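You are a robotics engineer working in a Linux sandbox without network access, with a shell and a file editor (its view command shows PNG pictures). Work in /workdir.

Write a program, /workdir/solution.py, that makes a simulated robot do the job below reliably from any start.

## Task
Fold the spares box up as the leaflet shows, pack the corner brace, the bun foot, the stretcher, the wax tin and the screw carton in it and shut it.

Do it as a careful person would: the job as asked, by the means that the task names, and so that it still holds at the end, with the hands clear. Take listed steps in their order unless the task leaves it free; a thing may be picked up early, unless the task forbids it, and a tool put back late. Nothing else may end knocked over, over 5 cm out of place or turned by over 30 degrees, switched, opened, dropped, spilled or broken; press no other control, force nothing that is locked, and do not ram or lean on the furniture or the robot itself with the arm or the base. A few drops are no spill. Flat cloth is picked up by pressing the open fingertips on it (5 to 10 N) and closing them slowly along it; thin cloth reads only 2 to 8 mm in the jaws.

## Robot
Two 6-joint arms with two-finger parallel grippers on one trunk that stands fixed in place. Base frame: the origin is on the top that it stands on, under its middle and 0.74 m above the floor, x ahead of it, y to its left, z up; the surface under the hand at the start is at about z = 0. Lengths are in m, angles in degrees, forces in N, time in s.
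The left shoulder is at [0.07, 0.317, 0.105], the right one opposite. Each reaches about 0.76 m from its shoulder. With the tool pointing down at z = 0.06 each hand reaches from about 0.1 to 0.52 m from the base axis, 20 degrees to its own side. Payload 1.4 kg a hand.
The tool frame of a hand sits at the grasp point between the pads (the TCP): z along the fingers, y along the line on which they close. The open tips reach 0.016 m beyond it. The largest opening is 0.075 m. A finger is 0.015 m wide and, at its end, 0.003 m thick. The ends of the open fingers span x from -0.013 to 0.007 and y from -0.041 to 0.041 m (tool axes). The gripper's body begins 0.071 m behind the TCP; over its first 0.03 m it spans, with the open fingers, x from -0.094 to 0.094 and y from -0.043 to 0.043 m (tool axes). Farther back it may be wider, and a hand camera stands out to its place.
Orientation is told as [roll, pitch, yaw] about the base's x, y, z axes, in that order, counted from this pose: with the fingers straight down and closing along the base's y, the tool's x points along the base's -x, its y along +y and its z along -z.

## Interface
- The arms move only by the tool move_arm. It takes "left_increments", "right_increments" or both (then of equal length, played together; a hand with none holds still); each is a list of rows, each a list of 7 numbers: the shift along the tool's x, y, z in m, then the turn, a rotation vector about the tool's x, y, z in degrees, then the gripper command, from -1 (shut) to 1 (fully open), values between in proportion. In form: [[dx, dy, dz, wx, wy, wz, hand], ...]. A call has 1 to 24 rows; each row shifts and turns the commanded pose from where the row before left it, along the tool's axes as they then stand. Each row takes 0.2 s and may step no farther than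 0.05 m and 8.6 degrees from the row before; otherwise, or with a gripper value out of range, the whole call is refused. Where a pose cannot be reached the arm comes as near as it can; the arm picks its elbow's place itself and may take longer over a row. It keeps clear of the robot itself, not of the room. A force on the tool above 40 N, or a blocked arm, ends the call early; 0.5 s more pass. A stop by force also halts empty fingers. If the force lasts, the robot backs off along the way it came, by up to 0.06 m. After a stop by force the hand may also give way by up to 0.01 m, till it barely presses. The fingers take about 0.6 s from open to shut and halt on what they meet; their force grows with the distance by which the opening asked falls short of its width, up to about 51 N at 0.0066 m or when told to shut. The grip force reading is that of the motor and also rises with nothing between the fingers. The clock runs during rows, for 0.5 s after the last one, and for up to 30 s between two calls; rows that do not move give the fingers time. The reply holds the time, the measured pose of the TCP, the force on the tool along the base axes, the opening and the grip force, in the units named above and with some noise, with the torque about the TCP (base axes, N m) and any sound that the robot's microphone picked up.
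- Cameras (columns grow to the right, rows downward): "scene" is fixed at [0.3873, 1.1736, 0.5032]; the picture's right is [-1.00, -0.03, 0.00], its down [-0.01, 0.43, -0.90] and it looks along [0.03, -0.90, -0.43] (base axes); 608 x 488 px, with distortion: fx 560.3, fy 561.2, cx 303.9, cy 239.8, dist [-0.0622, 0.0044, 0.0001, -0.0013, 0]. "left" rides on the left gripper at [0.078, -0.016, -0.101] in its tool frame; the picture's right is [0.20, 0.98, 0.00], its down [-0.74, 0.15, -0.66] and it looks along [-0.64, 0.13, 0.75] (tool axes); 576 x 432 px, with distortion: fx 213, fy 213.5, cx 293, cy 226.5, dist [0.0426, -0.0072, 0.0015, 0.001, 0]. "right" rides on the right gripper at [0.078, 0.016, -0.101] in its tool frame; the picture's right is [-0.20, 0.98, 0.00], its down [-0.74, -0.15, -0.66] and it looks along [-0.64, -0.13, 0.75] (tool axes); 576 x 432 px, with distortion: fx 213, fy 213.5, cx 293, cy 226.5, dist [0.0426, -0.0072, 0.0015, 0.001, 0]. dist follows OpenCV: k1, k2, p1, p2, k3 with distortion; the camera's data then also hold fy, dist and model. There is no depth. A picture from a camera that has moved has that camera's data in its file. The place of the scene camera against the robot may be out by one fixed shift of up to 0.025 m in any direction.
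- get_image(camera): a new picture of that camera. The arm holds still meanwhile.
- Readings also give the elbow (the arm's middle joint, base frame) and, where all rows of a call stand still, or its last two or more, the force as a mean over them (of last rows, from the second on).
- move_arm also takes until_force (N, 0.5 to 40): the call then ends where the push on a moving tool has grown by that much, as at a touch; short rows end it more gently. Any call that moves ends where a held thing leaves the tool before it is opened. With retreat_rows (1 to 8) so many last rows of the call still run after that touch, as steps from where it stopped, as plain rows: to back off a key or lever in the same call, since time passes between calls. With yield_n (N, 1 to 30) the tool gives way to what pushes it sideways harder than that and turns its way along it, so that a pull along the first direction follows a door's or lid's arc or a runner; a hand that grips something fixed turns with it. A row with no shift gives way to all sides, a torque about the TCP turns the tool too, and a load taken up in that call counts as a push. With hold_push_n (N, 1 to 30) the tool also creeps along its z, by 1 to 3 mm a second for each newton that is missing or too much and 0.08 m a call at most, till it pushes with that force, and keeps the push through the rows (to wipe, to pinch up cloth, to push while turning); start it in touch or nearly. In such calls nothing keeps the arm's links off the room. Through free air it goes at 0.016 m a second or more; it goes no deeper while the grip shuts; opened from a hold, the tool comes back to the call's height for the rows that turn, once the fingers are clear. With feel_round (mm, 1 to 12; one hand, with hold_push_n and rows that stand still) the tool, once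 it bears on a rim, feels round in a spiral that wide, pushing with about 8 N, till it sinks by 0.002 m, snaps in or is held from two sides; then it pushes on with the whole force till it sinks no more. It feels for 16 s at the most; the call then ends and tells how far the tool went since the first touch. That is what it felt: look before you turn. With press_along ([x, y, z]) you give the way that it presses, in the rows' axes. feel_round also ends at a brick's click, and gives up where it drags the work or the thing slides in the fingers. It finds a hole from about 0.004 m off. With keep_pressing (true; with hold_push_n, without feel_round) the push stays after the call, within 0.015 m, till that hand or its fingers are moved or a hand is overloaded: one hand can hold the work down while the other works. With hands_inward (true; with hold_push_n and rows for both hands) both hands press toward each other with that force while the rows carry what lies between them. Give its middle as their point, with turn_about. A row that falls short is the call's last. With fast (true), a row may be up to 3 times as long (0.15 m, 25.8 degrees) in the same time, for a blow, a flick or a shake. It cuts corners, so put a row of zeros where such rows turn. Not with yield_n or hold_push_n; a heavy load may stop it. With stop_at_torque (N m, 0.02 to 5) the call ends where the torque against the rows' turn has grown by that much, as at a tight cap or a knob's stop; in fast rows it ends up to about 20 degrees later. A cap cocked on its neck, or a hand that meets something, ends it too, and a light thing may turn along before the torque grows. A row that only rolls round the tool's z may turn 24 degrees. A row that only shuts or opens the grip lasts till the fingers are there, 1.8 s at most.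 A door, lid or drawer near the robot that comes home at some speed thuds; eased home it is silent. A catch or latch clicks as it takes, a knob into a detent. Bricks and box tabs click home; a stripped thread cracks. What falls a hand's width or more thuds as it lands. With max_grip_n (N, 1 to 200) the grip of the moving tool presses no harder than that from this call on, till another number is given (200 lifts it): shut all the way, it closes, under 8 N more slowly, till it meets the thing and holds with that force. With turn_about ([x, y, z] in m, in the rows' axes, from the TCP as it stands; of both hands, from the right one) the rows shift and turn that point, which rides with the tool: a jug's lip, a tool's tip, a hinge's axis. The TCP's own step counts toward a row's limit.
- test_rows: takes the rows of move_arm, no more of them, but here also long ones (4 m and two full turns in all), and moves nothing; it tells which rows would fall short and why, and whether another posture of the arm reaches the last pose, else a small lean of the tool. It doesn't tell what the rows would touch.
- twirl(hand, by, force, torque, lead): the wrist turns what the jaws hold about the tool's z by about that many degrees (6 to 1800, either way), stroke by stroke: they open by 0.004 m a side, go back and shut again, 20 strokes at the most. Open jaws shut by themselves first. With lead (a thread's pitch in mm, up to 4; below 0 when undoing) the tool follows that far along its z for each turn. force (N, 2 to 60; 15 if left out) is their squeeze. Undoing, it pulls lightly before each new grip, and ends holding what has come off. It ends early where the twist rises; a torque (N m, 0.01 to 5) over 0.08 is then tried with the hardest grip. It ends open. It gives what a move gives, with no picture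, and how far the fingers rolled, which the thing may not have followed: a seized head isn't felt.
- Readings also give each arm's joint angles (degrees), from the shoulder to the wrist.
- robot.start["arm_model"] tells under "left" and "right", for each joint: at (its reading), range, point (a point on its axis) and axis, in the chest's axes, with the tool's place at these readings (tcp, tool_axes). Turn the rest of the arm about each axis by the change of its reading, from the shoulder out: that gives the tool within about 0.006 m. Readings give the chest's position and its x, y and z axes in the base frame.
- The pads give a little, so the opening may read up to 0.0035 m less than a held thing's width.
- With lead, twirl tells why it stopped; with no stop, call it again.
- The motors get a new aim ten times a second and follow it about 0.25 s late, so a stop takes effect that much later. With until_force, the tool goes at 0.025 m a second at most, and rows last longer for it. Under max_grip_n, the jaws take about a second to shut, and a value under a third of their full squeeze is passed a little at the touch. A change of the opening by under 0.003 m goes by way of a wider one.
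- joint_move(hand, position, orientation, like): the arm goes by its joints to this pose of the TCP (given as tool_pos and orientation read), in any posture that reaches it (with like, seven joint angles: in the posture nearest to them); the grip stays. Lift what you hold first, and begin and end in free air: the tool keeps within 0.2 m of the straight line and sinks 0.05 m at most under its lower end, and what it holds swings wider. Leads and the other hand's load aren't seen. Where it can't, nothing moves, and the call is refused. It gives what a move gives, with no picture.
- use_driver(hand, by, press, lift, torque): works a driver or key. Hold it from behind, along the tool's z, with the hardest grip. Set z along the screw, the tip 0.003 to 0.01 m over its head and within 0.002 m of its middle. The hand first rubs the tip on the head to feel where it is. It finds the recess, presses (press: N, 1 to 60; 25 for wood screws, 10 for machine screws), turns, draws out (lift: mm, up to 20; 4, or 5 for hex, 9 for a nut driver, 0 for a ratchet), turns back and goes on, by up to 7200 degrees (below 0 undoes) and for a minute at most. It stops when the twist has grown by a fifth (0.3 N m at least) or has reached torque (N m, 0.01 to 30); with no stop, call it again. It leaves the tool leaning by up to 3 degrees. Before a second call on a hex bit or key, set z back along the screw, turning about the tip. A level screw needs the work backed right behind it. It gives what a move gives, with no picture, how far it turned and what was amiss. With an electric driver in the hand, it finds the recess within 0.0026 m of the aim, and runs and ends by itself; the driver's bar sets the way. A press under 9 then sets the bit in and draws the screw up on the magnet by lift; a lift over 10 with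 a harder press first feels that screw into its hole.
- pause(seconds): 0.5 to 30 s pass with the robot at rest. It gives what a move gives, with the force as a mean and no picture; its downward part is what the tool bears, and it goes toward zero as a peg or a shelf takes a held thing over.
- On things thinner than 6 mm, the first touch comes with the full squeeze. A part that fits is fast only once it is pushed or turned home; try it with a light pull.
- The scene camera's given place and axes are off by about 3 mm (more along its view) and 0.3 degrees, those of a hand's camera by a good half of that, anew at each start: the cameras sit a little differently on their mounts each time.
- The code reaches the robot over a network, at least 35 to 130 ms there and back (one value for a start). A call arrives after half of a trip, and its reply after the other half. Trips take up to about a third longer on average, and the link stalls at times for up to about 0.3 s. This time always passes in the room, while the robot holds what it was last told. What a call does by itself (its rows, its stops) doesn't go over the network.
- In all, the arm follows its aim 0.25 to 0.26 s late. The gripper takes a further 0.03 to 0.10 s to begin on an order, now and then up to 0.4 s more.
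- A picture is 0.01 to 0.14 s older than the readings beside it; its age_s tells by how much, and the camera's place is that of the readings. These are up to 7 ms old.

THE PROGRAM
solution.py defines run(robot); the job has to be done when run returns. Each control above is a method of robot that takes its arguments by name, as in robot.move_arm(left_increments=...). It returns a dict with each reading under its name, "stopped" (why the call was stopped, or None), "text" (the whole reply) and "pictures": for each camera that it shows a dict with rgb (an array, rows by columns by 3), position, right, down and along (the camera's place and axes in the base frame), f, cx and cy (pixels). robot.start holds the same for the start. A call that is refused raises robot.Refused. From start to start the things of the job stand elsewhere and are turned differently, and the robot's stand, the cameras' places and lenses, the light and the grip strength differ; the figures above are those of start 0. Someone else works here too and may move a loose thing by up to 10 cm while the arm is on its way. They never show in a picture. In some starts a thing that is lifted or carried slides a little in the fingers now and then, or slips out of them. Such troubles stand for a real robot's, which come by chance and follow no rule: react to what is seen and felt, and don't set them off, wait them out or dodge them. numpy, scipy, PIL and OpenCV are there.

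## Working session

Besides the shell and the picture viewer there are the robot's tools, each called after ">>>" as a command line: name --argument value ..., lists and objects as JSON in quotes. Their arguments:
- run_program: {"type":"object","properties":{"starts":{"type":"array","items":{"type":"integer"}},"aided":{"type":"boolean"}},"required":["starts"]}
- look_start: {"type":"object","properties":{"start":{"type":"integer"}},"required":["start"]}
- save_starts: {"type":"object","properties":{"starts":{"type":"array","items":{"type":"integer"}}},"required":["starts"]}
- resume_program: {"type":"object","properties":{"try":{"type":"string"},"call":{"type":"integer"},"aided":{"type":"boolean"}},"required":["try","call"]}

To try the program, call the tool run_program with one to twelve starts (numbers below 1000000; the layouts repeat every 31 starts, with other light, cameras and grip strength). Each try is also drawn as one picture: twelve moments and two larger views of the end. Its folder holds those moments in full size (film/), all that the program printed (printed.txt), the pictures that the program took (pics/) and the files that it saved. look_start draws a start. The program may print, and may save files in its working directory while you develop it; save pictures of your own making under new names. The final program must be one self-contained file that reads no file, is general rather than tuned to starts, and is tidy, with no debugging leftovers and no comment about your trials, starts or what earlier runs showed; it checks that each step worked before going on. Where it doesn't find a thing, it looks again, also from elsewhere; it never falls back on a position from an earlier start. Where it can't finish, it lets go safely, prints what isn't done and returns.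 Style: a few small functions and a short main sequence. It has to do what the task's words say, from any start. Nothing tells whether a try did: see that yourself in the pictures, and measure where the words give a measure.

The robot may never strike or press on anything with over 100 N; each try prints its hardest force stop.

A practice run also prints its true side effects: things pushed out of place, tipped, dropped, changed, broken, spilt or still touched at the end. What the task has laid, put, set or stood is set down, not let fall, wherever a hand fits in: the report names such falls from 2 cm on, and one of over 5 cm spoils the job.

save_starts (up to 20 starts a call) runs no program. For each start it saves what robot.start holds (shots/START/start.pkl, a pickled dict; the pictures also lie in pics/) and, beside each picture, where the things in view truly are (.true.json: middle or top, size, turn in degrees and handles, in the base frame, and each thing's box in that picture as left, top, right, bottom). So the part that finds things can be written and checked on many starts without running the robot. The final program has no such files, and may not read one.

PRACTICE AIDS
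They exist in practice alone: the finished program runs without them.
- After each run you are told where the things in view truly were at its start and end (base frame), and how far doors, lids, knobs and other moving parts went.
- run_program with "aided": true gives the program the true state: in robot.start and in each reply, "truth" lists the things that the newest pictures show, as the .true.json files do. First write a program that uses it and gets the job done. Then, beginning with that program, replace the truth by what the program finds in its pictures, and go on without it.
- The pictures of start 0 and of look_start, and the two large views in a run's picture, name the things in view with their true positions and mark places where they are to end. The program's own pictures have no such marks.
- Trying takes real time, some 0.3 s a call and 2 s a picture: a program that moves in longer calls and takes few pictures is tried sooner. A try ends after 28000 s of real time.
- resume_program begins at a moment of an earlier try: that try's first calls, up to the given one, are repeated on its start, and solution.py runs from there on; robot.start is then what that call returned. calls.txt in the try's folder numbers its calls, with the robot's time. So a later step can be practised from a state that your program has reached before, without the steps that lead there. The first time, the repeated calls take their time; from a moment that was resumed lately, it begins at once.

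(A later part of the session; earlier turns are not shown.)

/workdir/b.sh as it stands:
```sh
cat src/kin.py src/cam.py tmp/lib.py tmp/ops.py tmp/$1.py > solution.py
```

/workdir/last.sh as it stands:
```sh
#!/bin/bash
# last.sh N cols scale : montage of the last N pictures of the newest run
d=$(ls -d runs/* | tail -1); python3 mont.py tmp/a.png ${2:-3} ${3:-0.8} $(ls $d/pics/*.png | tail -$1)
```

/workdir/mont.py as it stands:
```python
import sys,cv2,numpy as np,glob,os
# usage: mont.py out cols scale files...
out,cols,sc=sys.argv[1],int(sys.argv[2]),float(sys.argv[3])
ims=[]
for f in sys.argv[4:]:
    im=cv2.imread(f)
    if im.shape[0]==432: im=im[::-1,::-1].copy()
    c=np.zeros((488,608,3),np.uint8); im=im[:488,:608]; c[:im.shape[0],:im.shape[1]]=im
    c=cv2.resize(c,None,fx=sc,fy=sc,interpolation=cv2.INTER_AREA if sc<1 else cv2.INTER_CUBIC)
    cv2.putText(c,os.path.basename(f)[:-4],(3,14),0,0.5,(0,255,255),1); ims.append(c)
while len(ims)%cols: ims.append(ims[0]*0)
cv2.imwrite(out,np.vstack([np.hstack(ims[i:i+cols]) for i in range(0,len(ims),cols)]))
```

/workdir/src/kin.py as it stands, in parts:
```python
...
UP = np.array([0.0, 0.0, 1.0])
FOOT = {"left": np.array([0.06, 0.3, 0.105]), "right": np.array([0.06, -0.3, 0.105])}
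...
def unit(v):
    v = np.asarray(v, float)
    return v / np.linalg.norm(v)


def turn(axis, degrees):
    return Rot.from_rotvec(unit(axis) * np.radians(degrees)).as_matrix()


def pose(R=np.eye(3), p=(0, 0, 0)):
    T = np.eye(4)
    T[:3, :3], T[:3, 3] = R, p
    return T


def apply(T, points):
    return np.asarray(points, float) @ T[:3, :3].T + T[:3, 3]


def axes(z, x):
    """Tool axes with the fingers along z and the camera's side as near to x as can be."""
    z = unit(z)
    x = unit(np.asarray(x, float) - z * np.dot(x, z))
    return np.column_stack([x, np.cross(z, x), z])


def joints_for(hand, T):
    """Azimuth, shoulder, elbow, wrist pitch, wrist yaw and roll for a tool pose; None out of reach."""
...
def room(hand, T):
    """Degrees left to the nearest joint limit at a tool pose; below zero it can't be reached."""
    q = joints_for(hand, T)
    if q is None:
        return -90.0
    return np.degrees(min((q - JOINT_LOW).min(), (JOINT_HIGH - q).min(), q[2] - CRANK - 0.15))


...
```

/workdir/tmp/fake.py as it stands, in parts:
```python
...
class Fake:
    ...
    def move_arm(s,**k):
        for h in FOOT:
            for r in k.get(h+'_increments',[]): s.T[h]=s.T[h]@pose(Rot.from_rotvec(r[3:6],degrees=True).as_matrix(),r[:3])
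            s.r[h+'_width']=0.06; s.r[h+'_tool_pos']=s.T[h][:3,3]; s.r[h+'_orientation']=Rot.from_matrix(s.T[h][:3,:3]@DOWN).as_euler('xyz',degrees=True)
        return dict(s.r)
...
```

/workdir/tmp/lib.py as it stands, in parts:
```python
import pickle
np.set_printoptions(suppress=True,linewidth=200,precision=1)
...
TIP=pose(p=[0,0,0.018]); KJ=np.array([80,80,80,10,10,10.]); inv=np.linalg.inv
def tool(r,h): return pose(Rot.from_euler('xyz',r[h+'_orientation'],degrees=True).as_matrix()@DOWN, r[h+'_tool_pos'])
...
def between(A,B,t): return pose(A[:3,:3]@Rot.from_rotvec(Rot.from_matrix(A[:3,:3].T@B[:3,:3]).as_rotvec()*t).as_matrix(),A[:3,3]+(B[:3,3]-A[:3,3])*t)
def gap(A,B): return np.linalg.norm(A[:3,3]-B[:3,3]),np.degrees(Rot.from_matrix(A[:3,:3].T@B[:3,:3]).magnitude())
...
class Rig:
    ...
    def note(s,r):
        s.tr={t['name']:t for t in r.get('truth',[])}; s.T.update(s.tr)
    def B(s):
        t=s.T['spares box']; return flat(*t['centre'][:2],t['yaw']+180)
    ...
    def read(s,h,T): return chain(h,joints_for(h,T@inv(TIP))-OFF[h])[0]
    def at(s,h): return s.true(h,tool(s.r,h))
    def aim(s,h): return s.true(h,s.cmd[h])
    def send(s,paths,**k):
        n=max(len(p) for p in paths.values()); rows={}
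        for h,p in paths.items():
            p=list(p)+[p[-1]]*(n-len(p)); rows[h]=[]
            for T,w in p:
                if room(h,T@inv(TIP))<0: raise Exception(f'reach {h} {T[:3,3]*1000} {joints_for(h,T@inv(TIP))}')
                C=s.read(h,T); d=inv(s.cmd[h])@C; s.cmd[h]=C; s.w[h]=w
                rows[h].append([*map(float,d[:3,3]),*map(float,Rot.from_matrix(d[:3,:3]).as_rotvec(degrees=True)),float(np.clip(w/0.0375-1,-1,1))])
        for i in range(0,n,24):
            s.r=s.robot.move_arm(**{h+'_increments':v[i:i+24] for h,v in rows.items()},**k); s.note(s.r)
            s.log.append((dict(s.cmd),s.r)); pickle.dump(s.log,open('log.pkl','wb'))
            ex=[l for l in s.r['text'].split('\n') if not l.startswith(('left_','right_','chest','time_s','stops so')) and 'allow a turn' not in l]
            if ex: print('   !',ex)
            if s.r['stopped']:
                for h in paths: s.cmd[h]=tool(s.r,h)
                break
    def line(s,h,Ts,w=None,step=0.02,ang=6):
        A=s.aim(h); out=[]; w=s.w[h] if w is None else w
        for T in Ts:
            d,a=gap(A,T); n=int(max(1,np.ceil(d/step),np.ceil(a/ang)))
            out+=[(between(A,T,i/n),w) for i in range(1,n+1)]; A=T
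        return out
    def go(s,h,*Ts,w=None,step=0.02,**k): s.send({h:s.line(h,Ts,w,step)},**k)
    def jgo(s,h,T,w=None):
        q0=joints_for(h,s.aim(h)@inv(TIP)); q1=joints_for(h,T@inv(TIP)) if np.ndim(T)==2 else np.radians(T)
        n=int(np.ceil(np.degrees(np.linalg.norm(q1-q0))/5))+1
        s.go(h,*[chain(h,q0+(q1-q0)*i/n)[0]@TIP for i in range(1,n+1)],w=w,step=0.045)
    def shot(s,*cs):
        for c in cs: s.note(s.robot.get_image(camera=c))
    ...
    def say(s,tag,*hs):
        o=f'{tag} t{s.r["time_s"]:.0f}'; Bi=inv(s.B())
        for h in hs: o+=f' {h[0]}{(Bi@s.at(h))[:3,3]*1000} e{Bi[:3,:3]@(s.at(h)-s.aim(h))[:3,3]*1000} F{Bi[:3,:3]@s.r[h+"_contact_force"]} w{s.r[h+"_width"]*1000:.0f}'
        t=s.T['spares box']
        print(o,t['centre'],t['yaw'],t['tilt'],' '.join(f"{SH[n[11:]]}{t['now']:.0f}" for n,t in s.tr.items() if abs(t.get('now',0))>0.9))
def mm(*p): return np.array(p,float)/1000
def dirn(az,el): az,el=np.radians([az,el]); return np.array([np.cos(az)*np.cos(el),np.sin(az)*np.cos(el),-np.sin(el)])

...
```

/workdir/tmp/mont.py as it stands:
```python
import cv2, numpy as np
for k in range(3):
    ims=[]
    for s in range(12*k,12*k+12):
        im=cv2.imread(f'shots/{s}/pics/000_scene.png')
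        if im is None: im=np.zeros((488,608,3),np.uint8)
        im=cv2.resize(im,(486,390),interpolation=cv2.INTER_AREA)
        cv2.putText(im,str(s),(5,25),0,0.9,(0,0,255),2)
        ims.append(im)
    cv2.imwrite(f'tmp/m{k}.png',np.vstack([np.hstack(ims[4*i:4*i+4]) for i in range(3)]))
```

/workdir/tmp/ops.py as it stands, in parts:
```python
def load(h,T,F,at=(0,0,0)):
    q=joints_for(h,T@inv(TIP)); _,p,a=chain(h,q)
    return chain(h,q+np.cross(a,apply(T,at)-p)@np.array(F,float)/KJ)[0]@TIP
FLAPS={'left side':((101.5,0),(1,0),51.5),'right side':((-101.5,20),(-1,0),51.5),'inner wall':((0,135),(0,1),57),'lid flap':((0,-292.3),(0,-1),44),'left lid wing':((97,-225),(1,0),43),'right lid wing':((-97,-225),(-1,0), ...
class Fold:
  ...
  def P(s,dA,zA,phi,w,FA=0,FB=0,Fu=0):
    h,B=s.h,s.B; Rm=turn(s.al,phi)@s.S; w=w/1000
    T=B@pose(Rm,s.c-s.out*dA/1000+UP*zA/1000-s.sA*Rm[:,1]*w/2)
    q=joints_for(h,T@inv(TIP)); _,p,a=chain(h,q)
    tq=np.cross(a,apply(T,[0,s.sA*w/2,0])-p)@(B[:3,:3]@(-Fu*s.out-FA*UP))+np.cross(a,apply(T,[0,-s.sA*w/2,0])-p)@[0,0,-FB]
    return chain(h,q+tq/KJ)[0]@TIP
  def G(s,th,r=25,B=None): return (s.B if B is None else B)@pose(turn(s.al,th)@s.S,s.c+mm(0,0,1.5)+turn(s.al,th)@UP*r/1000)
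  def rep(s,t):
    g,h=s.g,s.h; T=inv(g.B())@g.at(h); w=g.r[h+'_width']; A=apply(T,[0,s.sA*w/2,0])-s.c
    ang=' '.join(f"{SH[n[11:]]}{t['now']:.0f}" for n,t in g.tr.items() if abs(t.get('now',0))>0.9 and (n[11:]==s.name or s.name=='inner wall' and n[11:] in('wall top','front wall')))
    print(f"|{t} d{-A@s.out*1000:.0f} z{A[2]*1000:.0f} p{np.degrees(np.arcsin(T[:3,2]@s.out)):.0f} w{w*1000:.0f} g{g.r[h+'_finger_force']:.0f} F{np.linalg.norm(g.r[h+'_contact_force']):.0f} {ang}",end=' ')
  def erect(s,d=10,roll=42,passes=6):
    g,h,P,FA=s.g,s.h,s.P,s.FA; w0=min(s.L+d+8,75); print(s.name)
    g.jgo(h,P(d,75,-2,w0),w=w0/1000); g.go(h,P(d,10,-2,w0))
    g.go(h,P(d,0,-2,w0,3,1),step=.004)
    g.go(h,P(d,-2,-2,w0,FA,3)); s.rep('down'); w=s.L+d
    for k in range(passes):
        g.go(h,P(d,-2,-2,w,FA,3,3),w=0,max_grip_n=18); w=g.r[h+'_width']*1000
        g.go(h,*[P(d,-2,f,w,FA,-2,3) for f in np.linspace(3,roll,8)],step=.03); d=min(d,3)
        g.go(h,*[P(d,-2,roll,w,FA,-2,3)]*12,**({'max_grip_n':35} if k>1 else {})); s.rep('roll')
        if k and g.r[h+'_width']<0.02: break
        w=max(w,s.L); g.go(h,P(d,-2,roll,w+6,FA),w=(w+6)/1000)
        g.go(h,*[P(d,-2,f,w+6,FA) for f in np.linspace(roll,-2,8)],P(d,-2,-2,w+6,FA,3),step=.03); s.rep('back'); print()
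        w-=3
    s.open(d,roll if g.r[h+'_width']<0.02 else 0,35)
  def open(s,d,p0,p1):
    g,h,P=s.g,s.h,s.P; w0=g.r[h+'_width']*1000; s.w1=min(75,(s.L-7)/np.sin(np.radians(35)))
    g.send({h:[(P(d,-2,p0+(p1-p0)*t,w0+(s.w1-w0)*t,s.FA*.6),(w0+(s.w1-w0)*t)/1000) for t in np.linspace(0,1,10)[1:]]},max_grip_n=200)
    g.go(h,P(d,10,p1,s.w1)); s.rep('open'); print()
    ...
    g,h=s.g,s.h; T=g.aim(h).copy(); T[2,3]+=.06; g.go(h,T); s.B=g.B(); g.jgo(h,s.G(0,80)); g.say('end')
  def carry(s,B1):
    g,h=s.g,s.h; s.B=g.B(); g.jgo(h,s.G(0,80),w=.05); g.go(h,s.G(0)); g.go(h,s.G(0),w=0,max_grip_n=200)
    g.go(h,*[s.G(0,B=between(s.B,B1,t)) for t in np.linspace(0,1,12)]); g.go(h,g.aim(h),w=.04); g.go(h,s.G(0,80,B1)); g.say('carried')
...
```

View /workdir/tmp/a.png

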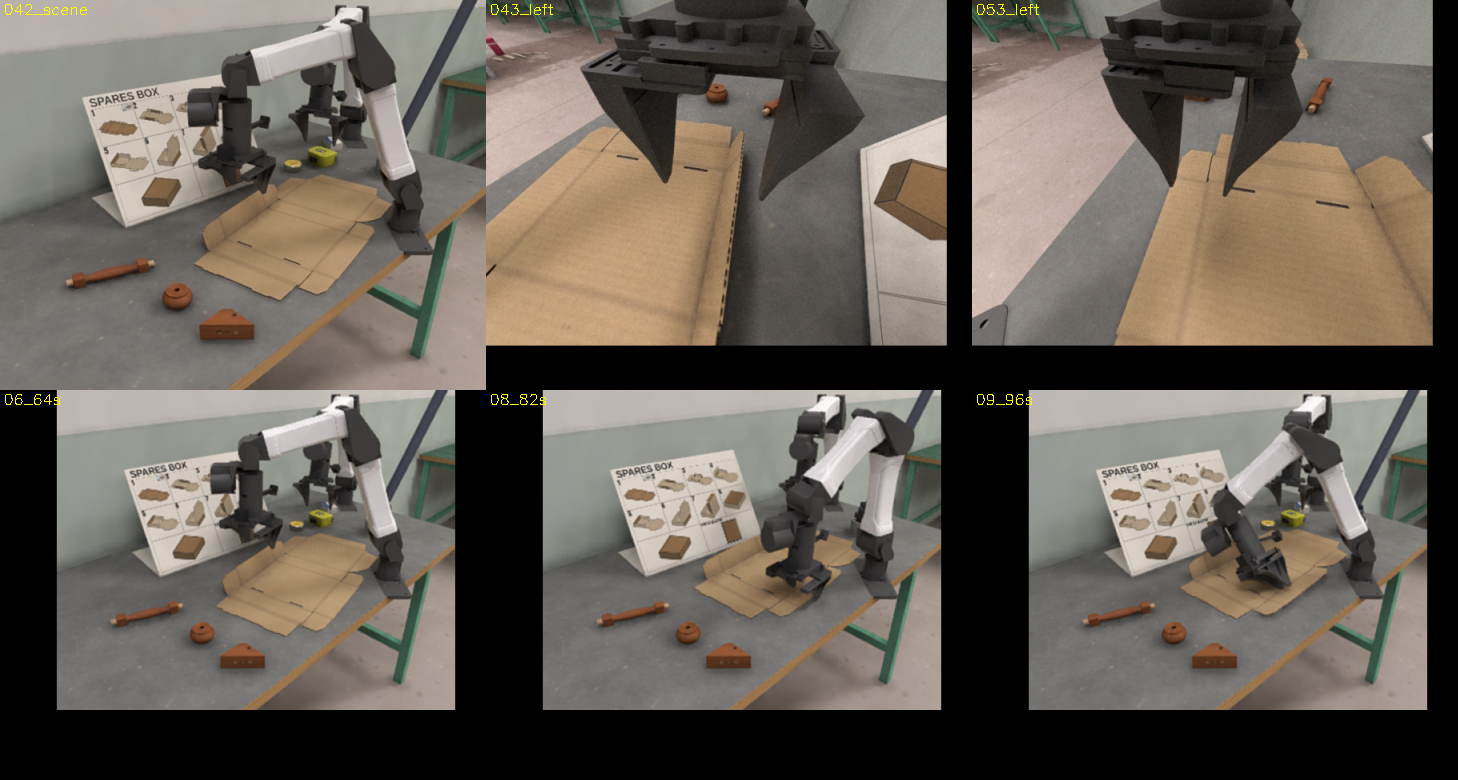

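```bash
cd /workdir && cat > tmp/exp5.py <<'E'
def run(robot):
    g=Rig(robot); g.shot('left'); h=L
    f=Fold(g,L,'right side',-1); P=f.P; d=12
    for FA,FB,ph,mode in [(21,3,-2,'fast'),(21,3,-2,'slow'),(16,5,-3,'fast'),(16,5,-3,'slow'),(21,5,-3,'slow'),(21,5,-3,'slow')]:
        f.B=g.B()
        g.go(h,P(d,10,ph,72),w=.072); g.go(h,P(d,0,ph,72,3,1),step=.004); g.go(h,P(d,-1,ph,72,FA,FB)); f.rep(mode)
        if mode=='fast': g.go(h,P(d,-1,ph,63,FA,FB,3),w=0,max_grip_n=18)
        else: g.send({h:[(P(d,-1,ph,max(w,63),FA,FB,3),w/1000) for w in (68.5,65,61.5,58,54,54)]},max_grip_n=18)
        f.rep('shut'); print()
    w=g.r[h+'_width']*1000
    for a in range(3,43,6): g.go(h,P(d,-1,a,w,FA+2,-2,3),w=.05); f.rep('')
E
sh b.sh exp5
```

```text
(no output)
```

>>> resume_program --try "015_start0" --call 40 --aided true

```text
start 0: the program ran to its end; ended at 122 s after 32 calls; force stops 3, the hardest at 40 N; side effects: spares is still touched; picture: runs/016_start0/film.png
truly, at the start (base frame, m): spares box middle [0.322, 0.347, 0.002], turned 147.0 degrees; corner brace middle [0.435, 0.632, 0.016], turned -178.0 degrees; spares box inside top [0.321, 0.346, 0.003], turned 147.0 degrees; bun foot middle [0.523, 0.565, 0.014], turned -6.0 degrees; stretcher middle [0.657, 0.497, 0.011], turned -155.0 degrees; wax tin middle [0.284, -0.018, 0.011], turned -149.0 degrees; screw carton middle [0.14, -0.204, 0.013], turned -78.0 degrees; spares box right front ear middle [0.275, 0.509, 0.002], turned to -0.0 degrees (shut 90.0, open 0.0); spares box right side middle [0.215, 0.417, 0.002], turned to 0.0 degrees (shut 90.0, open 0.0); spares box right back ear middle [0.156, 0.325, 0.002], turned to 0.0 degrees (shut 90.0, open 0.0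); tape measure middle [0.198, -0.071, 0.019], turned -49.0 degrees; spares box front wall middle [0.382, 0.439, 0.002], turned to -0.0 degrees (shut 90.0, open 0.0); spares box wall top middle [0.397, 0.463, 0.002], turned to -0.0 degrees (shut 90.0, open 0.0); spares box inner wall middle [0.413, 0.487, 0.002], turned to -0.0 degrees (shut 90.0, open 0.0); spares box back wall middle [0.262, 0.255, 0.002], turned to -0.0 degrees (shut 90.0, open 0.0); spares box right lid wing middle [0.105, 0.229, 0.002], turned to 0.0 degrees (shut 90.0, open 0.0)
truly, at the end (base frame, m): spares box middle [0.337, 0.296, 0.002], turned 139.0 degrees; corner brace middle [0.435, 0.632, 0.016], turned -178.0 degrees; spares box inside top [0.336, 0.294, 0.003], turned 139.0 degrees; bun foot middle [0.523, 0.565, 0.014], turned -6.0 degrees; stretcher middle [0.657, 0.497, 0.011], turned -155.0 degrees; wax tin middle [0.286, -0.026, 0.011], turned -145.0 degrees; screw carton middle [0.14, -0.204, 0.013], turned -78.0 degrees; spares box right side middle [0.241, 0.379, 0.002], turned to 0.1 degrees (shut 90.0, open 0.0); spares box right front ear middle [0.314, 0.462, 0.002], turned to 0.2 degrees (shut 90.0, open 0.0); spares box left lid wing middle [0.283, 0.055, 0.002], turned to 0.1 degrees (shut 90.0, open 0.0); spares box right back ear middle [0.17, 0.296, 0.002], turned to 0.3 degrees (shut 90.0, open 0.0); spares box front wall middle [0.409, 0.378, 0.002], turned to 0.1 degrees (shut 90.0, open 0.0); spares box lid flap middle [0.131, 0.058, 0.002], turned to 0.0 degrees (shut 90.0, open 0.0); spares box lid middle [0.197, 0.134, 0.002], turned to -0.1 degrees (shut 90.0, open 0.0); tape measure middle [0.198, -0.071, 0.019], turned -49.0 degrees; spares box wall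 top middle [0.428, 0.4, 0.002], turned to -0.0 degrees (shut 90.0, open 0.0)
truly, parts that move: spares box right front ear turns from 90 (shut) to 0 (open) degrees: -0 at the start, -0 to 0.2 on the way, 0.2 at the end; spares box right side turns from 90 (shut) to 0 (open) degrees: 0 at the start, 0 to 13.1 on the way, 0.1 at the end; spares box right back ear turns from 90 (shut) to 0 (open) degrees: 0 at the start, 0 to 0.3 on the way, 0.3 at the end; spares box front wall turns from 90 (shut) to 0 (open) degrees: -0 at the start, -0 to 0.3 on the way, 0.1 at the end; spares box wall top turns from 90 (shut) to 0 (open) degrees: -0 at the start, -0 to -0 on the way, -0 at the end; spares box inner wall turns from 90 (shut) to 0 (open) degrees: -0 at the start, -0 to -0 on the way, -0 at the end; spares box back wall turns from 90 (shut) to 0 (open) degrees: -0 at the start, -0 to 0.2 on the way, -0 at the end; spares box right lid wing turns from 90 (shut) to 0 (open) degrees: 0 at the start, 0 to 0 on the way, 0 at the end
|fast d10 z-2 p-1 w72 g0 F24     ! ['stopped in row 2 (left hand): the force on the tool passed its limit at 40 N (the readings are from after the stop); the commanded pose is now the measured one']
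|shut d12 z1 p-2 w63 g0 F1  
|slow d10 z-3 p-1 w72 g0 F26  |shut d12 z-2 p-2 w61 g15 F26  
|fast d6 z-2 p-1 w71 g0 F24  |shut d7 z-2 p-2 w61 g3 F23  
|slow d9 z-2 p-1 w72 g0 F24  |shut d10 z-2 p-2 w60 g15 F24  
|slow d5 z-3 p-1 w71 g0 F28     ! ['stopped in row 4 (left hand): the force on the tool passed its limit at 40 N (the readings are from after the stop); the commanded pose is now the measured one']
|shut d8 z1 p-2 w65 g0 F0  
|slow d8 z-5 p-1 w72 g0 F30     ! ['stopped in row 4 (left hand): the force on the tool passed its limit at 40 N (the readings are from after the stop); the commanded pose is now the measured one']
|shut d9 z0 p-2 w64 g0 F1  
| d10 z-2 p4 w58 g14 F26 RS6 | d10 z-2 p9 w58 g15 F25 RS13 | d10 z-2 p15 w52 g0 F23  | d11 z-2 p21 w52 g0 F23  | d12 z-2 p27 w49 g0 F21  | d12 z-2 p32 w49 g0 F21  | d12 z-1 p39 w49 g0 F21
```

```bash
cd /workdir && python3 - <<'E'
s=open('tmp/ops.py').read()
a=s.index('  def erect'); b=s.index('  def carry')
s=s[:a]+'''  def FB(s):
    g,h=s.g,s.h; T=g.at(h); w=g.r[h+'_width']; F=np.array(g.r[h+'_contact_force']); t=np.array(g.r[h+'_torque'])
    tA=t+np.cross(-T[:3,:3]@[0,s.sA*w/2,.018],F)
    return tA@np.cross(-s.sA*T[:3,1],UP)/max(w,.02)
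  def erect(s,d=10,roll=36,passes=7):
    g,h,P,FA=s.g,s.h,s.P,s.FA; w=s.L+d; print(s.name); s.B=g.B()
    g.jgo(h,P(d-6,75,-5,w),w=w/1000); g.go(h,P(d-6,14,-5,w))
    g.go(h,P(d-6,3,-5,w,0,3),P(d+2,3,-5,w,0,3,2),step=.004); s.rep(f'touch{s.FB():.0f}')
    g.go(h,P(d+2,-1,-3,w,FA,4),step=.01); s.rep(f'down{s.FB():.0f}'); s.B=g.B()
    for k in range(passes):
        g.go(h,P(d,-1,-3,w,FA,4,3),w=(w-9)/1000,max_grip_n=18); w=g.r[h+'_width']*1000
        g.go(h,*[P(d,-1,f,w,FA,-2,3) for f in np.linspace(3,roll,6)],step=.04,w=(w-14)/1000); d=min(d,3); w=g.r[h+'_width']*1000
        g.go(h,*[P(d,-1,roll,w,FA,-2,3)]*(12 if k<2 else 4)); s.rep('roll')
        if k>1:
            g.go(h,*[P(d,-1,roll,w,FA,-2,3)]*8,w=(w-9)/1000,max_grip_n=35); s.rep('hard')
            if g.r[h+'_width']*1000<w-7: break
        w=min(w+12,s.L+3); g.go(h,P(d,-1,roll,w+5,FA),w=(w+5)/1000)
        g.go(h,*[P(d,-1,f,w+5,FA) for f in np.linspace(roll,-2,8)],step=.03); s.rep('back'); print()
    s.sweep(d,roll,roll,g.r[h+'_width']*1000,2,12,15); s.rep('shut'); s.sweep(d,roll,0,2,75,12); s.rep('open'); g.go(h,P(d,10,0,75)); print()
  def sweep(s,d,p0,p1,w0,w1,FA,hold=0):
    path=[(s.P(d,-1,p0+(p1-p0)*t,w0+(w1-w0)*t,FA),(w0+(w1-w0)*t)/1000) for t in np.linspace(0,1,11)[1:]]
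    s.g.send({s.h:path+path[-1:]*hold},max_grip_n=200)
  def over(s,th,p1=35):
    g,h,P,FA=s.g,s.h,s.P,s.FA; s.B=g.B(); sd=lambda a:np.sin(np.radians(a)); d=min(46,s.L-3)
    g.go(h,P(d,10,3,75),w=.075); g.go(h,P(d,2,3,75,3),step=.004); g.go(h,P(d,-1,3,75,FA)); s.rep('press')
    w2=(d*sd(th)+2)/sd(th-p1)
    s.sweep(d,3,p1,75,w2,FA,14); s.rep(f'over{th}'); s.sweep(d,p1,3,w2,75,12); g.go(h,P(d,10,3,75)); s.rep('open'); print()
  def leave(s):
    g,h=s.g,s.h; s.B=g.B(); g.go(h,s.G(0,20),s.G(0,80)); g.say('end')
'''+s[b:]
open('tmp/ops.py','w').write(s)
E
cat > tmp/exp5.py <<'E'
def run(robot):
    g=Rig(robot); g.shot('left'); h=L
    f=Fold(g,L,'right side',-1); f.erect(); f.over(160); f.leave(); g.shot('right')
    f=Fold(g,L,'left side',1); g.jgo(L,f.G(0,80)); g.go(L,f.G(0,20)); f.over(150); f.leave(); g.shot('scene','left')
E
sh b.sh exp5
```

```text
(no output)
```

>>> resume_program --try "015_start0" --call 40 --aided true

```text
start 0: the program crashed; ended at 127 s after 32 calls; force stops 1, the hardest at 40 N; side effects: spares right side is still touched; picture: runs/017_start0/film.png
truly, at the start (base frame, m): spares box middle [0.322, 0.347, 0.002], turned 147.0 degrees; corner brace middle [0.435, 0.632, 0.016], turned -178.0 degrees; spares box inside top [0.321, 0.346, 0.003], turned 147.0 degrees; bun foot middle [0.523, 0.565, 0.014], turned -6.0 degrees; stretcher middle [0.657, 0.497, 0.011], turned -155.0 degrees; wax tin middle [0.284, -0.018, 0.011], turned -149.0 degrees; screw carton middle [0.14, -0.204, 0.013], turned -78.0 degrees; spares box right front ear middle [0.275, 0.509, 0.002], turned to -0.0 degrees (shut 90.0, open 0.0); spares box right side middle [0.215, 0.417, 0.002], turned to 0.0 degrees (shut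 90.0, open 0.0); spares box right back ear middle [0.156, 0.325, 0.002], turned to 0.0 degrees (shut 90.0, open 0.0); tape measure middle [0.198, -0.071, 0.019], turned -49.0 degrees; spares box front wall middle [0.382, 0.439, 0.002], turned to -0.0 degrees (shut 90.0, open 0.0); spares box wall top middle [0.397, 0.463, 0.002], turned to -0.0 degrees (shut 90.0, open 0.0); spares box inner wall middle [0.413, 0.487, 0.002], turned to -0.0 degrees (shut 90.0, open 0.0); spares box back wall middle [0.262, 0.255, 0.002], turned to -0.0 degrees (shut 90.0, open 0.0); spares box right lid wing middle [0.105, 0.229, 0.002], turned to 0.0 degrees (shut 90.0, open 0.0)
truly, at the end (base frame, m): spares box middle [0.335, 0.288, 0.003], turned 137.0 degrees; corner brace middle [0.435, 0.632, 0.016], turned -178.0 degrees; spares box inside top [0.334, 0.287, 0.004], turned 137.0 degrees; bun foot middle [0.523, 0.565, 0.014], turned -6.0 degrees; stretcher middle [0.657, 0.497, 0.011], turned -155.0 degrees; wax tin middle [0.287, -0.028, 0.011], turned -142.0 degrees; screw carton middle [0.14, -0.204, 0.013], turned -78.0 degrees; spares box right side middle [0.261, 0.358, 0.03], turned to 90.1 degrees (shut 90.0, open 0.0); spares box right front ear middle [0.337, 0.438, 0.03], turned to 0.4 degrees (shut 90.0, open 0.0); spares box left lid wing middle [0.27, 0.05, 0.002], turned to 0.5 degrees (shut 90.0, open 0.0); spares box right back ear middle [0.186, 0.279, 0.03], turned to 0.3 degrees (shut 90.0, open 0.0); spares box front wall middle [0.41, 0.368, 0.003], turned to 0.3 degrees (shut 90.0, open 0.0); spares box lid middle [0.187, 0.133, 0.003], turned to -0.1 degrees (shut 90.0, open 0.0); tape measure middle [0.198, -0.071, 0.019], turned -49.0 degrees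; spares box lid flap middle [0.118, 0.06, 0.003], turned to 0.0 degrees (shut 90.0, open 0.0); spares box wall top middle [0.43, 0.389, 0.003], turned to -0.1 degrees (shut 90.0, open 0.0)
truly, parts that move: spares box right front ear turns from 90 (shut) to 0 (open) degrees: -0 at the start, -0 to 0.4 on the way, 0.4 at the end; spares box right side turns from 90 (shut) to 0 (open) degrees: 0 at the start, 0 to 90.3 on the way, 90.1 at the end; spares box right back ear turns from 90 (shut) to 0 (open) degrees: 0 at the start, 0 to 0.3 on the way, 0.3 at the end; spares box front wall turns from 90 (shut) to 0 (open) degrees: -0 at the start, -0 to 0.7 on the way, 0.3 at the end; spares box wall top turns from 90 (shut) to 0 (open) degrees: -0 at the start, -0.1 to -0 on the way, -0.1 at the end; spares box inner wall turns from 90 (shut) to 0 (open) degrees: -0 at the start, -0 to -0 on the way, -0 at the end; spares box back wall turns from 90 (shut) to 0 (open) degrees: -0 at the start, -0 to -0 on the way, -0 at the end; spares box right lid wing turns from 90 (shut) to 0 (open) degrees: 0 at the start, 0 to 0 on the way, 0 at the end
right side
|touch3 d12 z3 p-5 w61 g1 F4  |down5 d8 z-3 p-2 w61 g0 F24  |roll d4 z-1 p35 w40 g0 F19 RS4 |back d0 z-2 p-2 w57 g0 F21 RS4 
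   ! ['stopped in row 1 (left hand): the force on the tool passed its limit at 40 N (the readings are from after the stop); the commanded pose is now the measured one']
|roll d1 z-1 p35 w47 g15 F22 RS40 |back d-3 z-2 p-1 w60 g0 F22 RS13 
|roll d2 z-1 p36 w46 g15 F21 RS52 |hard d-0 z3 p36 w41 g20 F23 RS55 |back d-1 z-2 p-1 w59 g0 F23 RS24 
|roll d3 z-1 p36 w44 g14 F22 RS62 |hard d1 z3 p36 w38 g19 F23 RS65 |back d-1 z-2 p-2 w60 g0 F21 RS33 
   ! ['stopped in row 3 (left hand): the held thing left the tool; the commanded pose is now the measured one']
|roll d-0 z7 p37 w36 g3 F1 RS77    ! ['stopped in row 4 (left hand): the held thing left the tool; the commanded pose is now the measured one']
|hard d1 z7 p36 w28 g3 F1 RS90 Traceback (most recent call last):
  File "<frozen runpy>", line 203, in _run_module_as_main
  File "<frozen runpy>", line 88, in _run_code
  File "solution.py", line 229, in run
    f=Fold(g,L,'right side',-1); f.erect(); f.over(160); f.leave(); g.shot('right')
                                 ~~~~~~~^^
  File "solution.py", line 212, in erect
    s.sweep(d,roll,roll,g.r[h+'_width']*1000,2,12,15); s.rep('shut'); s.sweep(d,roll,0,2,75,12); s.rep('open'); g.go(h,P(d,10,0,75)); print()
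    ~~~~~~~^^^^^^^^^^^^^^^^^^^^^^^^^^^^^^^^^^^^^^^^^^
  File "solution.py", line 215, in sweep
    s.g.send({s.h:path+path[-1:]*hold},max_grip_n=200)
    ~~~~~~~~^^^^^^^^^^^^^^^^^^^^^^^^^^^^^^^^^^^^^^^^^^
  File "solution.py", line 141, in send
    s.r=s.robot.move_arm(**{h+'_increments':v[i:i+24] for h,v in rows.items()},**k); s.note(s.r)
        ~~~~~~~~~~~~~~~~^^^^^^^^^^^^^^^^^^^^^^^^^^^^^^^^^^^^^^^^^^^^^^^^^^^^^^^^^^^
           ~~~~~~~~~~~~^^
Refused: row 1 steps farther than a row can; nothing moved
```

```bash
cd /workdir && python3 - <<'E'
s=open('tmp/ops.py').read()
a=s.index('    for k in range(passes):'); b=s.index('  def sweep')
s=s[:a]+'''    for k in range(passes):
        g.go(h,*[P(d,-1,-2,w,FA,2,3)]*3,w=(w-16)/1000,max_grip_n=20); w0=w; w=g.r[h+'_width']*1000; s.rep('sq')
        if k>1 and w<w0-13: break
        g.go(h,*[P(d,-1,f,w,FA,-2,3) for f in [*np.linspace(3,roll,6)]+[roll]*11],step=.04,w=(w-14)/1000); d=min(d,3); s.rep('roll')
        w=s.L+1
        g.send({h:[(P(d,-1,f,w+7,10),(w+7)/1000) for f in [roll,*np.linspace(roll,-2,8)]]+[(P(d,-1,-2,w,8,2),w/1000)]*3+[(P(d,-1,-2,w,FA,2),w/1000)]}); s.rep('back'); print()
    s.sweep(d,0,roll,g.r[h+'_width']*1000,2,12,14); s.rep('shut'); s.sweep(d,roll,0,2,75,12); s.rep('open'); g.go(h,P(d,10,0,75)); print()
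'''+s[b:]
open('tmp/ops.py','w').write(s)
s=open('tmp/lib.py').read()
a=s.index('    def send'); b=s.index('    def line')
s=s[:a]+'''    def send(s,paths,tries=3,**k):
        n=max(len(p) for p in paths.values()); paths={h:list(p)+[p[-1]]*(n-len(p)) for h,p in paths.items()}
        fine={h:[] for h in paths}; last={h:s.aim(h) for h in paths}
        for i in range(n):
            m=int(max(np.ceil(max(1e-3,*np.divide(gap(last[h],paths[h][i][0]),[.046,8]))) for h in paths))
            for h in paths: T,w=paths[h][i]; fine[h]+=[(between(last[h],T,j/m),w) for j in range(1,m+1)]; last[h]=T
        rows={}
        for h,p in fine.items():
            rows[h]=[]; n=len(p)
            for T,w in p:
                if room(h,T@inv(TIP))<-1: raise Exception(f'reach {h} {T[:3,3]*1000} {joints_for(h,T@inv(TIP))}')
                C=s.read(h,T); d=inv(s.cmd[h])@C; s.cmd[h]=C; s.w[h]=w
                rows[h].append([*map(float,d[:3,3]),*map(float,Rot.from_matrix(d[:3,:3]).as_rotvec(degrees=True)),float(np.clip(w/0.0375-1,-1,1))])
        for i in range(0,n,24):
            s.r=s.robot.move_arm(**{h+'_increments':v[i:i+24] for h,v in rows.items()},**k); s.note(s.r)
            s.log.append((dict(s.cmd),s.r)); pickle.dump(s.log,open('log.pkl','wb'))
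            ex=[l[:75] for l in s.r['text'].split('\\n') if not l.startswith(('left_','right_','chest','time_s','stops so')) and 'allow a turn' not in l]
            if ex: print('!',ex)
            if s.r['stopped']:
                m=re.search(r'in row (\\d+)',s.r['text']); j=i+int(m[1])-1
                rest={h:fine[h][j:] if h in fine else [(s.aim(h),s.w[h])] for h in FOOT}
                for h in FOOT: s.cmd[h]=tool(s.r,h)
                if tries: s.send(rest,tries-1,**k)
                break
'''+s[b:]
open('tmp/lib.py','w').write(s.replace('import pickle','import pickle,re',1))
E
sh b.sh exp5
```

```text
(no output)
```

>>> resume_program --try "015_start0" --call 40 --aided true

```text
start 0: the program ran to its end; ended at 151 s after 37 calls; force stops 0; side effects: none; picture: runs/018_start0/film.png
truly, at the start (base frame, m): spares box middle [0.322, 0.347, 0.002], turned 147.0 degrees; corner brace middle [0.435, 0.632, 0.016], turned -178.0 degrees; spares box inside top [0.321, 0.346, 0.003], turned 147.0 degrees; bun foot middle [0.523, 0.565, 0.014], turned -6.0 degrees; stretcher middle [0.657, 0.497, 0.011], turned -155.0 degrees; wax tin middle [0.284, -0.018, 0.011], turned -149.0 degrees; screw carton middle [0.14, -0.204, 0.013], turned -78.0 degrees; spares box right front ear middle [0.275, 0.509, 0.002], turned to -0.0 degrees (shut 90.0, open 0.0); spares box right side middle [0.215, 0.417, 0.002], turned to 0.0 degrees (shut 90.0, open 0.0); spares box right back ear middle [0.156, 0.325, 0.002], turned to 0.0 degrees (shut 90.0, open 0.0); tape measure middle [0.198, -0.071, 0.019], turned -49.0 degrees; spares box front wall middle [0.382, 0.439, 0.002], turned to -0.0 degrees (shut 90.0, open 0.0); spares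 box wall top middle [0.397, 0.463, 0.002], turned to -0.0 degrees (shut 90.0, open 0.0); spares box inner wall middle [0.413, 0.487, 0.002], turned to -0.0 degrees (shut 90.0, open 0.0); spares box back wall middle [0.262, 0.255, 0.002], turned to -0.0 degrees (shut 90.0, open 0.0); spares box right lid wing middle [0.105, 0.229, 0.002], turned to 0.0 degrees (shut 90.0, open 0.0)
truly, at the end (base frame, m): spares box middle [0.338, 0.294, 0.002], turned 140.0 degrees; corner brace middle [0.435, 0.632, 0.016], turned -178.0 degrees; spares box inside top [0.337, 0.292, 0.003], turned 140.0 degrees; bun foot middle [0.523, 0.565, 0.014], turned -6.0 degrees; stretcher middle [0.657, 0.497, 0.011], turned -155.0 degrees; wax tin middle [0.286, -0.027, 0.011], turned -144.0 degrees; screw carton middle [0.14, -0.204, 0.013], turned -78.0 degrees; spares box left side middle [0.42, 0.224, 0.027], turned to 77.2 degrees (shut 90.0, open 0.0); spares box left back ear middle [0.35, 0.141, 0.026], turned to -1.3 degrees (shut 90.0, open 0.0); spares box left lid wing middle [0.286, 0.052, 0.002], turned to 0.1 degrees (shut 90.0, open 0.0); spares box left front ear middle [0.492, 0.308, 0.026], turned to -1.3 degrees (shut 90.0, open 0.0); spares box lid flap middle [0.135, 0.054, 0.002], turned to 0.0 degrees (shut 90.0, open 0.0); spares box lid middle [0.2, 0.13, 0.002], turned to -0.0 degrees (shut 90.0, open 0.0); tape measure middle [0.198, -0.071, 0.019], turned -49.0 degrees; spares box back wall middle [0.267, 0.21, 0.002], turned to 0.0 degrees (shut 90.0, open 0.0); spares box front wall middle [0.409, 0.377, 0.002], turned to 0.2 degrees (shut 90.0, open 0.0)
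truly, parts that move: spares box right front ear turns from 90 (shut) to 0 (open) degrees: -0 at the start, -3.4 to 0.1 on the way, -1 at the end; spares box right side turns from 90 (shut) to 0 (open) degrees: 0 at the start, 0 to 136.2 on the way, 77.5 at the end; spares box right back ear turns from 90 (shut) to 0 (open) degrees: 0 at the start, -3.4 to 0.4 on the way, -1 at the end; spares box front wall turns from 90 (shut) to 0 (open) degrees: -0 at the start, -0 to 0.4 on the way, 0.2 at the end; spares box wall top turns from 90 (shut) to 0 (open) degrees: -0 at the start, -0.1 to -0 on the way, -0.1 at the end; spares box inner wall turns from 90 (shut) to 0 (open) degrees: -0 at the start, -0 to -0 on the way, -0 at the end; spares box back wall turns from 90 (shut) to 0 (open) degrees: -0 at the start, -0 to 0.1 on the way, 0 at the end; spares box right lid wing turns from 90 (shut) to 0 (open) degrees: 0 at the start, 0 to 0 on the way, 0 at the end
right side
|touch3 d12 z3 p-5 w61 g1 F4  |down16 d9 z-2 p-2 w61 g0 F25  |sq d9 z-2 p-2 w58 g18 F22  |roll d6 z-1 p35 w43 g0 F18 RS6 |back d3 z-2 p-2 w53 g3 F22 RS6 
|sq d2 z-2 p-2 w50 g16 F21 RS6 |roll d2 z-1 p35 w47 g18 F19 RS44 |back d-0 z-2 p-1 w53 g0 F22 RS18 
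|sq d0 z-2 p-2 w47 g18 F22 RS18 |roll d2 z-1 p35 w44 g17 F21 RS57 |back d0 z-2 p-1 w52 g0 F22 RS26 
|sq d1 z-2 p-3 w37 g6 F23 RS39 |shut d4 z-1 p35 w3 g25 F14 RS122 |open d2 z-1 p1 w75 g0 F13 RS68 
|press d43 z-2 p4 w75 g0 F21 RS68 |over160 d36 z-2 p37 w22 g3 F19 RS136 |open d45 z8 p3 w75 g0 F1 RS78 
end t133 [0.341, 0.292, 0.002] 139.0 0 RS78 RFE-1 RBE-1
|press d45 z-2 p3 w75 g0 F20 LS68 |over150 d40 z-3 p35 w28 g0 F18 LS135 |open d42 z7 p3 w75 g0 F2 LS77 
end t151 [0.338, 0.294, 0.002] 140.0 0 LS77 LBE-1 LFE-1
```

```bash
cd /workdir && cat >> tmp/ops.py <<'E'
PAN={'left side':('base',(101.5,0),(1,0)),'right side':('base',(-101.5,0),(-1,0)),
 'left front ear':('left side',(127,80.7),(0,1)),'right front ear':('right side',(-127,80.7),(0,1)),'left back ear':('left side',(127,-80.7),(0,-1)),'right back ear':('right side',(-127,-80.7),(0,-1)),
 'front wall':('base',(0,84.2),(0,1)),'wall top':('front wall',(0,135.1),(0,1)),'inner wall':('wall top',(0,141.8),(0,1)),
 'back wall':('base',(0,-84.2),(0,-1)),'lid':('back wall',(0,-135.1),(0,-1)),'lid flap':('lid',(0,-292.3),(0,-1)),'left lid wing':('lid',(97,-225),(1,0)),'right lid wing':('lid',(-97,-225),(-1,0))}
def panel(B,A,n):
    if n=='base': return B
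    p,c,o=PAN[n]; c=mm(*c,1.5); Rm=turn(np.cross([*o,0],UP),A.get(n,0))
    return panel(B,A,p)@pose(Rm,c-Rm@c)
def angles(g): return {n[11:]:t['now'] for n,t in g.T.items() if 'now' in t}
def radial(h,p,pitch,roll=0):
    o=unit((p-FOOT[h])*[1,1,0]); return axes(-UP*np.cos(np.radians(pitch))+o*np.sin(np.radians(pitch)),-o)@turn(UP,roll)
def anchor(g,u,v,pitch=25,F=25):
    p=apply(g.B(),mm(u,v,0)); Rm=radial(R,p,pitch)
    g.jgo(R,pose(Rm,p+UP*.04),w=0); g.go(R,pose(Rm,p+UP*.012)); g.go(R,pose(Rm,p),step=.004); g.go(R,load(R,pose(Rm,p),-UP*F),step=.008)
def rise(g,h,dz,**k):
    T=g.at(h).copy(); T[2,3]+=dz; g.go(h,T,**k)
def ear(g,n,az,to=140):
    B=g.B(); A=angles(g); p,c,o=PAN[n]; su,sv=np.sign(c); path=[]
    for th in np.linspace(-20,to,17):
        T=panel(B,{**A,n:th},n); q=apply(T,mm(su*133,sv*(80.7+40),-5)); q[2]=.036
        path.append(pose(B[:3,:3]@axes(-UP,dirn(az,0)),q))
    g.jgo(L,pose(p=[0,0,.05])@path[0],w=0); g.go(L,*path,*[path[-1]]*12); g.say(n,L); g.go(L,*path[-1:7:-1]); rise(g,L,.055); g.say('free')
E
cat > tmp/exp5.py <<'E'
def run(robot):
    g=Rig(robot); g.shot('left','scene'); print(angles(g))
    for n in('left side','right side'): g.T.setdefault('spares box '+n,{'now':77})
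    anchor(g,0,-160); g.say('anchor',R); g.shot('left')
    ear(g,'left front ear',240); g.shot('scene'); ear(g,'right front ear',-70); g.shot('scene')
    rise(g,R,.03); anchor(g,0,-265,35)
    ear(g,'right back ear',100); g.shot('right'); ear(g,'left back ear',120); g.shot('scene','left','right')
E
sh b.sh exp5
```

```text
(no output)
```

>>> resume_program --try "018_start0" --call 75 --aided true

```text
start 0: the program crashed; ended at 160 s after 7 calls; force stops 0; side effects: spares lid is still touched; picture: runs/019_start0/film.png
truly, at the start (base frame, m): spares box middle [0.322, 0.347, 0.002], turned 147.0 degrees; corner brace middle [0.435, 0.632, 0.016], turned -178.0 degrees; spares box inside top [0.321, 0.346, 0.003], turned 147.0 degrees; bun foot middle [0.523, 0.565, 0.014], turned -6.0 degrees; stretcher middle [0.657, 0.497, 0.011], turned -155.0 degrees; wax tin middle [0.284, -0.018, 0.011], turned -149.0 degrees; screw carton middle [0.14, -0.204, 0.013], turned -78.0 degrees; spares box right front ear middle [0.275, 0.509, 0.002], turned to -0.0 degrees (shut 90.0, open 0.0); spares box right side middle [0.215, 0.417, 0.002], turned to 0.0 degrees (shut 90.0, open 0.0); spares box right back ear middle [0.156, 0.325, 0.002], turned to 0.0 degrees (shut 90.0, open 0.0); tape measure middle [0.198, -0.071, 0.019], turned -49.0 degrees; spares box front wall middle [0.382, 0.439, 0.002], turned to -0.0 degrees (shut 90.0, open 0.0); spares box wall top middle [0.397, 0.463, 0.002], turned to -0.0 degrees (shut 90.0, open 0.0); spares box inner wall middle [0.413, 0.487, 0.002], turned to -0.0 degrees (shut 90.0, open 0.0); spares box back wall middle [0.262, 0.255, 0.002], turned to -0.0 degrees (shut 90.0, open 0.0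); spares box right lid wing middle [0.105, 0.229, 0.002], turned to 0.0 degrees (shut 90.0, open 0.0)
truly, at the end (base frame, m): spares box middle [0.338, 0.294, 0.002], turned 140.0 degrees; corner brace middle [0.435, 0.632, 0.016], turned -178.0 degrees; spares box inside top [0.337, 0.292, 0.003], turned 140.0 degrees; bun foot middle [0.523, 0.565, 0.014], turned -6.0 degrees; stretcher middle [0.657, 0.497, 0.011], turned -155.0 degrees; wax tin middle [0.286, -0.027, 0.011], turned -144.0 degrees; screw carton middle [0.14, -0.204, 0.013], turned -78.0 degrees; spares box lid middle [0.2, 0.13, 0.001], turned to 0.1 degrees (shut 90.0, open 0.0); spares box back wall middle [0.267, 0.21, 0.002], turned to -0.1 degrees (shut 90.0, open 0.0); spares box left side middle [0.42, 0.224, 0.027], turned to 77.2 degrees (shut 90.0, open 0.0); spares box left back ear middle [0.35, 0.141, 0.026], turned to -1.3 degrees (shut 90.0, open 0.0); spares box left lid wing middle [0.286, 0.052, 0.002], turned to 0.1 degrees (shut 90.0, open 0.0); spares box right back ear middle [0.186, 0.28, 0.026], turned to -1.0 degrees (shut 90.0, open 0.0); spares box right lid wing middle [0.108, 0.203, 0.002], turned to 0.3 degrees (shut 90.0, open 0.0); spares box left front ear middle [0.492, 0.308, 0.026], turned to -1.3 degrees (shut 90.0, open 0.0); spares box lid flap middle [0.135, 0.054, 0.002], turned to 0.0 degrees (shut 90.0, open 0.0)
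truly, parts that move: spares box right front ear turns from 90 (shut) to 0 (open) degrees: -0 at the start, -3.4 to 0.1 on the way, -1 at the end; spares box right side turns from 90 (shut) to 0 (open) degrees: 0 at the start, 0 to 136.2 on the way, 77.5 at the end; spares box right back ear turns from 90 (shut) to 0 (open) degrees: 0 at the start, -3.4 to 0.4 on the way, -1 at the end; spares box front wall turns from 90 (shut) to 0 (open) degrees: -0 at the start, -0 to 0.4 on the way, 0.2 at the end; spares box wall top turns from 90 (shut) to 0 (open) degrees: -0 at the start, -0.1 to -0 on the way, -0.1 at the end; spares box inner wall turns from 90 (shut) to 0 (open) degrees: -0 at the start, -0 to -0 on the way, -0 at the end; spares box back wall turns from 90 (shut) to 0 (open) degrees: -0 at the start, -0.1 to 0.1 on the way, -0.1 at the end; spares box right lid wing turns from 90 (shut) to 0 (open) degrees: 0 at the start, 0 to 0.3 on the way, 0.3 at the end
{'left side': 77.2, 'left back ear': -1.3, 'left lid wing': 0.1, 'left front ear': -1.3, 'lid flap': 0.0, 'lid': -0.0, 'back wall': 0.0, 'front wall': 0.2}
anchor t160 r[   0.6 -168.2   -4. ] e[-33.9  88.3  88.7] F[ 0.7 -1.1 25.7] w0 [0.338, 0.294, 0.002] 140.0 0 LS77 LBE-1 RBE-1 LFE-1
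Traceback (most recent call last):
  File "solution.py", line 258, in run
    ear(g,'left front ear',240); g.shot('scene'); ear(g,'right front ear',-70); g.shot('scene')
    ~~~^^^^^^^^^^^^^^^^^^^^^^^^
  File "solution.py", line 253, in ear
    g.jgo(L,pose(p=[0,0,.05])@path[0],w=0); g.go(L,*path,*[path[-1]]*12); g.say(n,L); g.go(L,*path[-1:7:-1]); rise(g,L,.055); g.say('free')
    ~~~~~^^^^^^^^^^^^^^^^^^^^^^^^^^^^^^^^^
  File "solution.py", line 165, in jgo
    n=int(np.ceil(np.degrees(np.linalg.norm(q1-q0))/5))+1
                                            ~~^~~
TypeError: unsupported operand type(s) for -: 'NoneType' and 'float'
```

```bash
cd /workdir && ./last.sh 3; tail -4 $(ls -d runs/* | tail -1)/calls.txt
```

```text
79 154.4 s move_arm
80 155.5 s move_arm
81 159.7 s move_arm
82 159.7 s get_image
```

View /workdir/tmp/a.png

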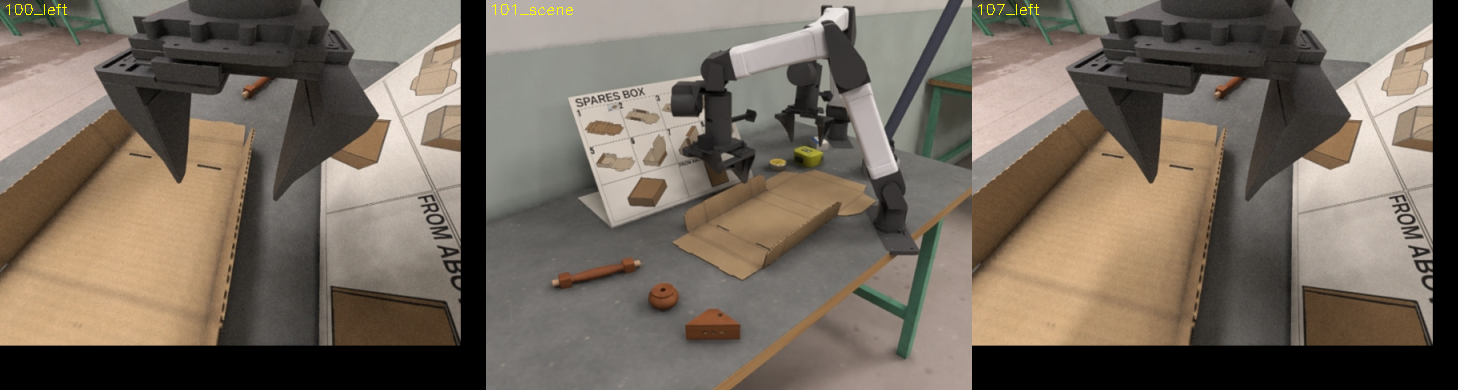

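```bash
cd /workdir && python3 - <<'E'
s=open('tmp/ops.py').read()
s=s[:s.index('def ear(')]+'''FING=np.array([[x,y*(2.5+h*.14),-h] for h in np.arange(0,45,2.) for x in (6,-6-h*.84) for y in(-1,1)])/1000
def ear(g,n,pitch=20,roll=0,to=140):
    B=g.B(); A=angles(g); p,c,o=PAN[n]; su,sv=np.sign(c); path=[]
    for th in np.linspace(-15,to,17):
        T=panel(B,{**A,n:th},n); q=apply(T,mm(su*133,sv*(80.7+36),0)); Rm=radial(L,q,pitch,roll)
        P=apply(inv(T)@pose(Rm,q),FING); q-=T[:3,2]*P[abs(P[:,0])<.151,2].max()
        path.append(pose(Rm,q))
    g.jgo(L,pose(p=[0,0,.05])@path[0],w=0); g.go(L,*path,*[path[-1]]*12); g.say(n,L); g.go(L,*path[-1:7:-1]); rise(g,L,.055); g.say('free')
'''
open('tmp/ops.py','w').write(s)
E
cat > tmp/exp5.py <<'E'
def run(robot):
    g=Rig(robot); g.shot('left','scene')
    for n in('left side','right side'): g.T.setdefault('spares box '+n,{'now':77})
    anchor(g,0,-160); g.say('anchor',R); g.shot('left')
    ear(g,'left front ear',25); g.shot('scene'); ear(g,'right front ear'); g.shot('scene')
    rise(g,R,.03); anchor(g,0,-265,35)
    ear(g,'right back ear',10); g.shot('right'); ear(g,'left back ear'); g.shot('scene','left','right')
E
sh b.sh exp5
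```

```text
(no output)
```

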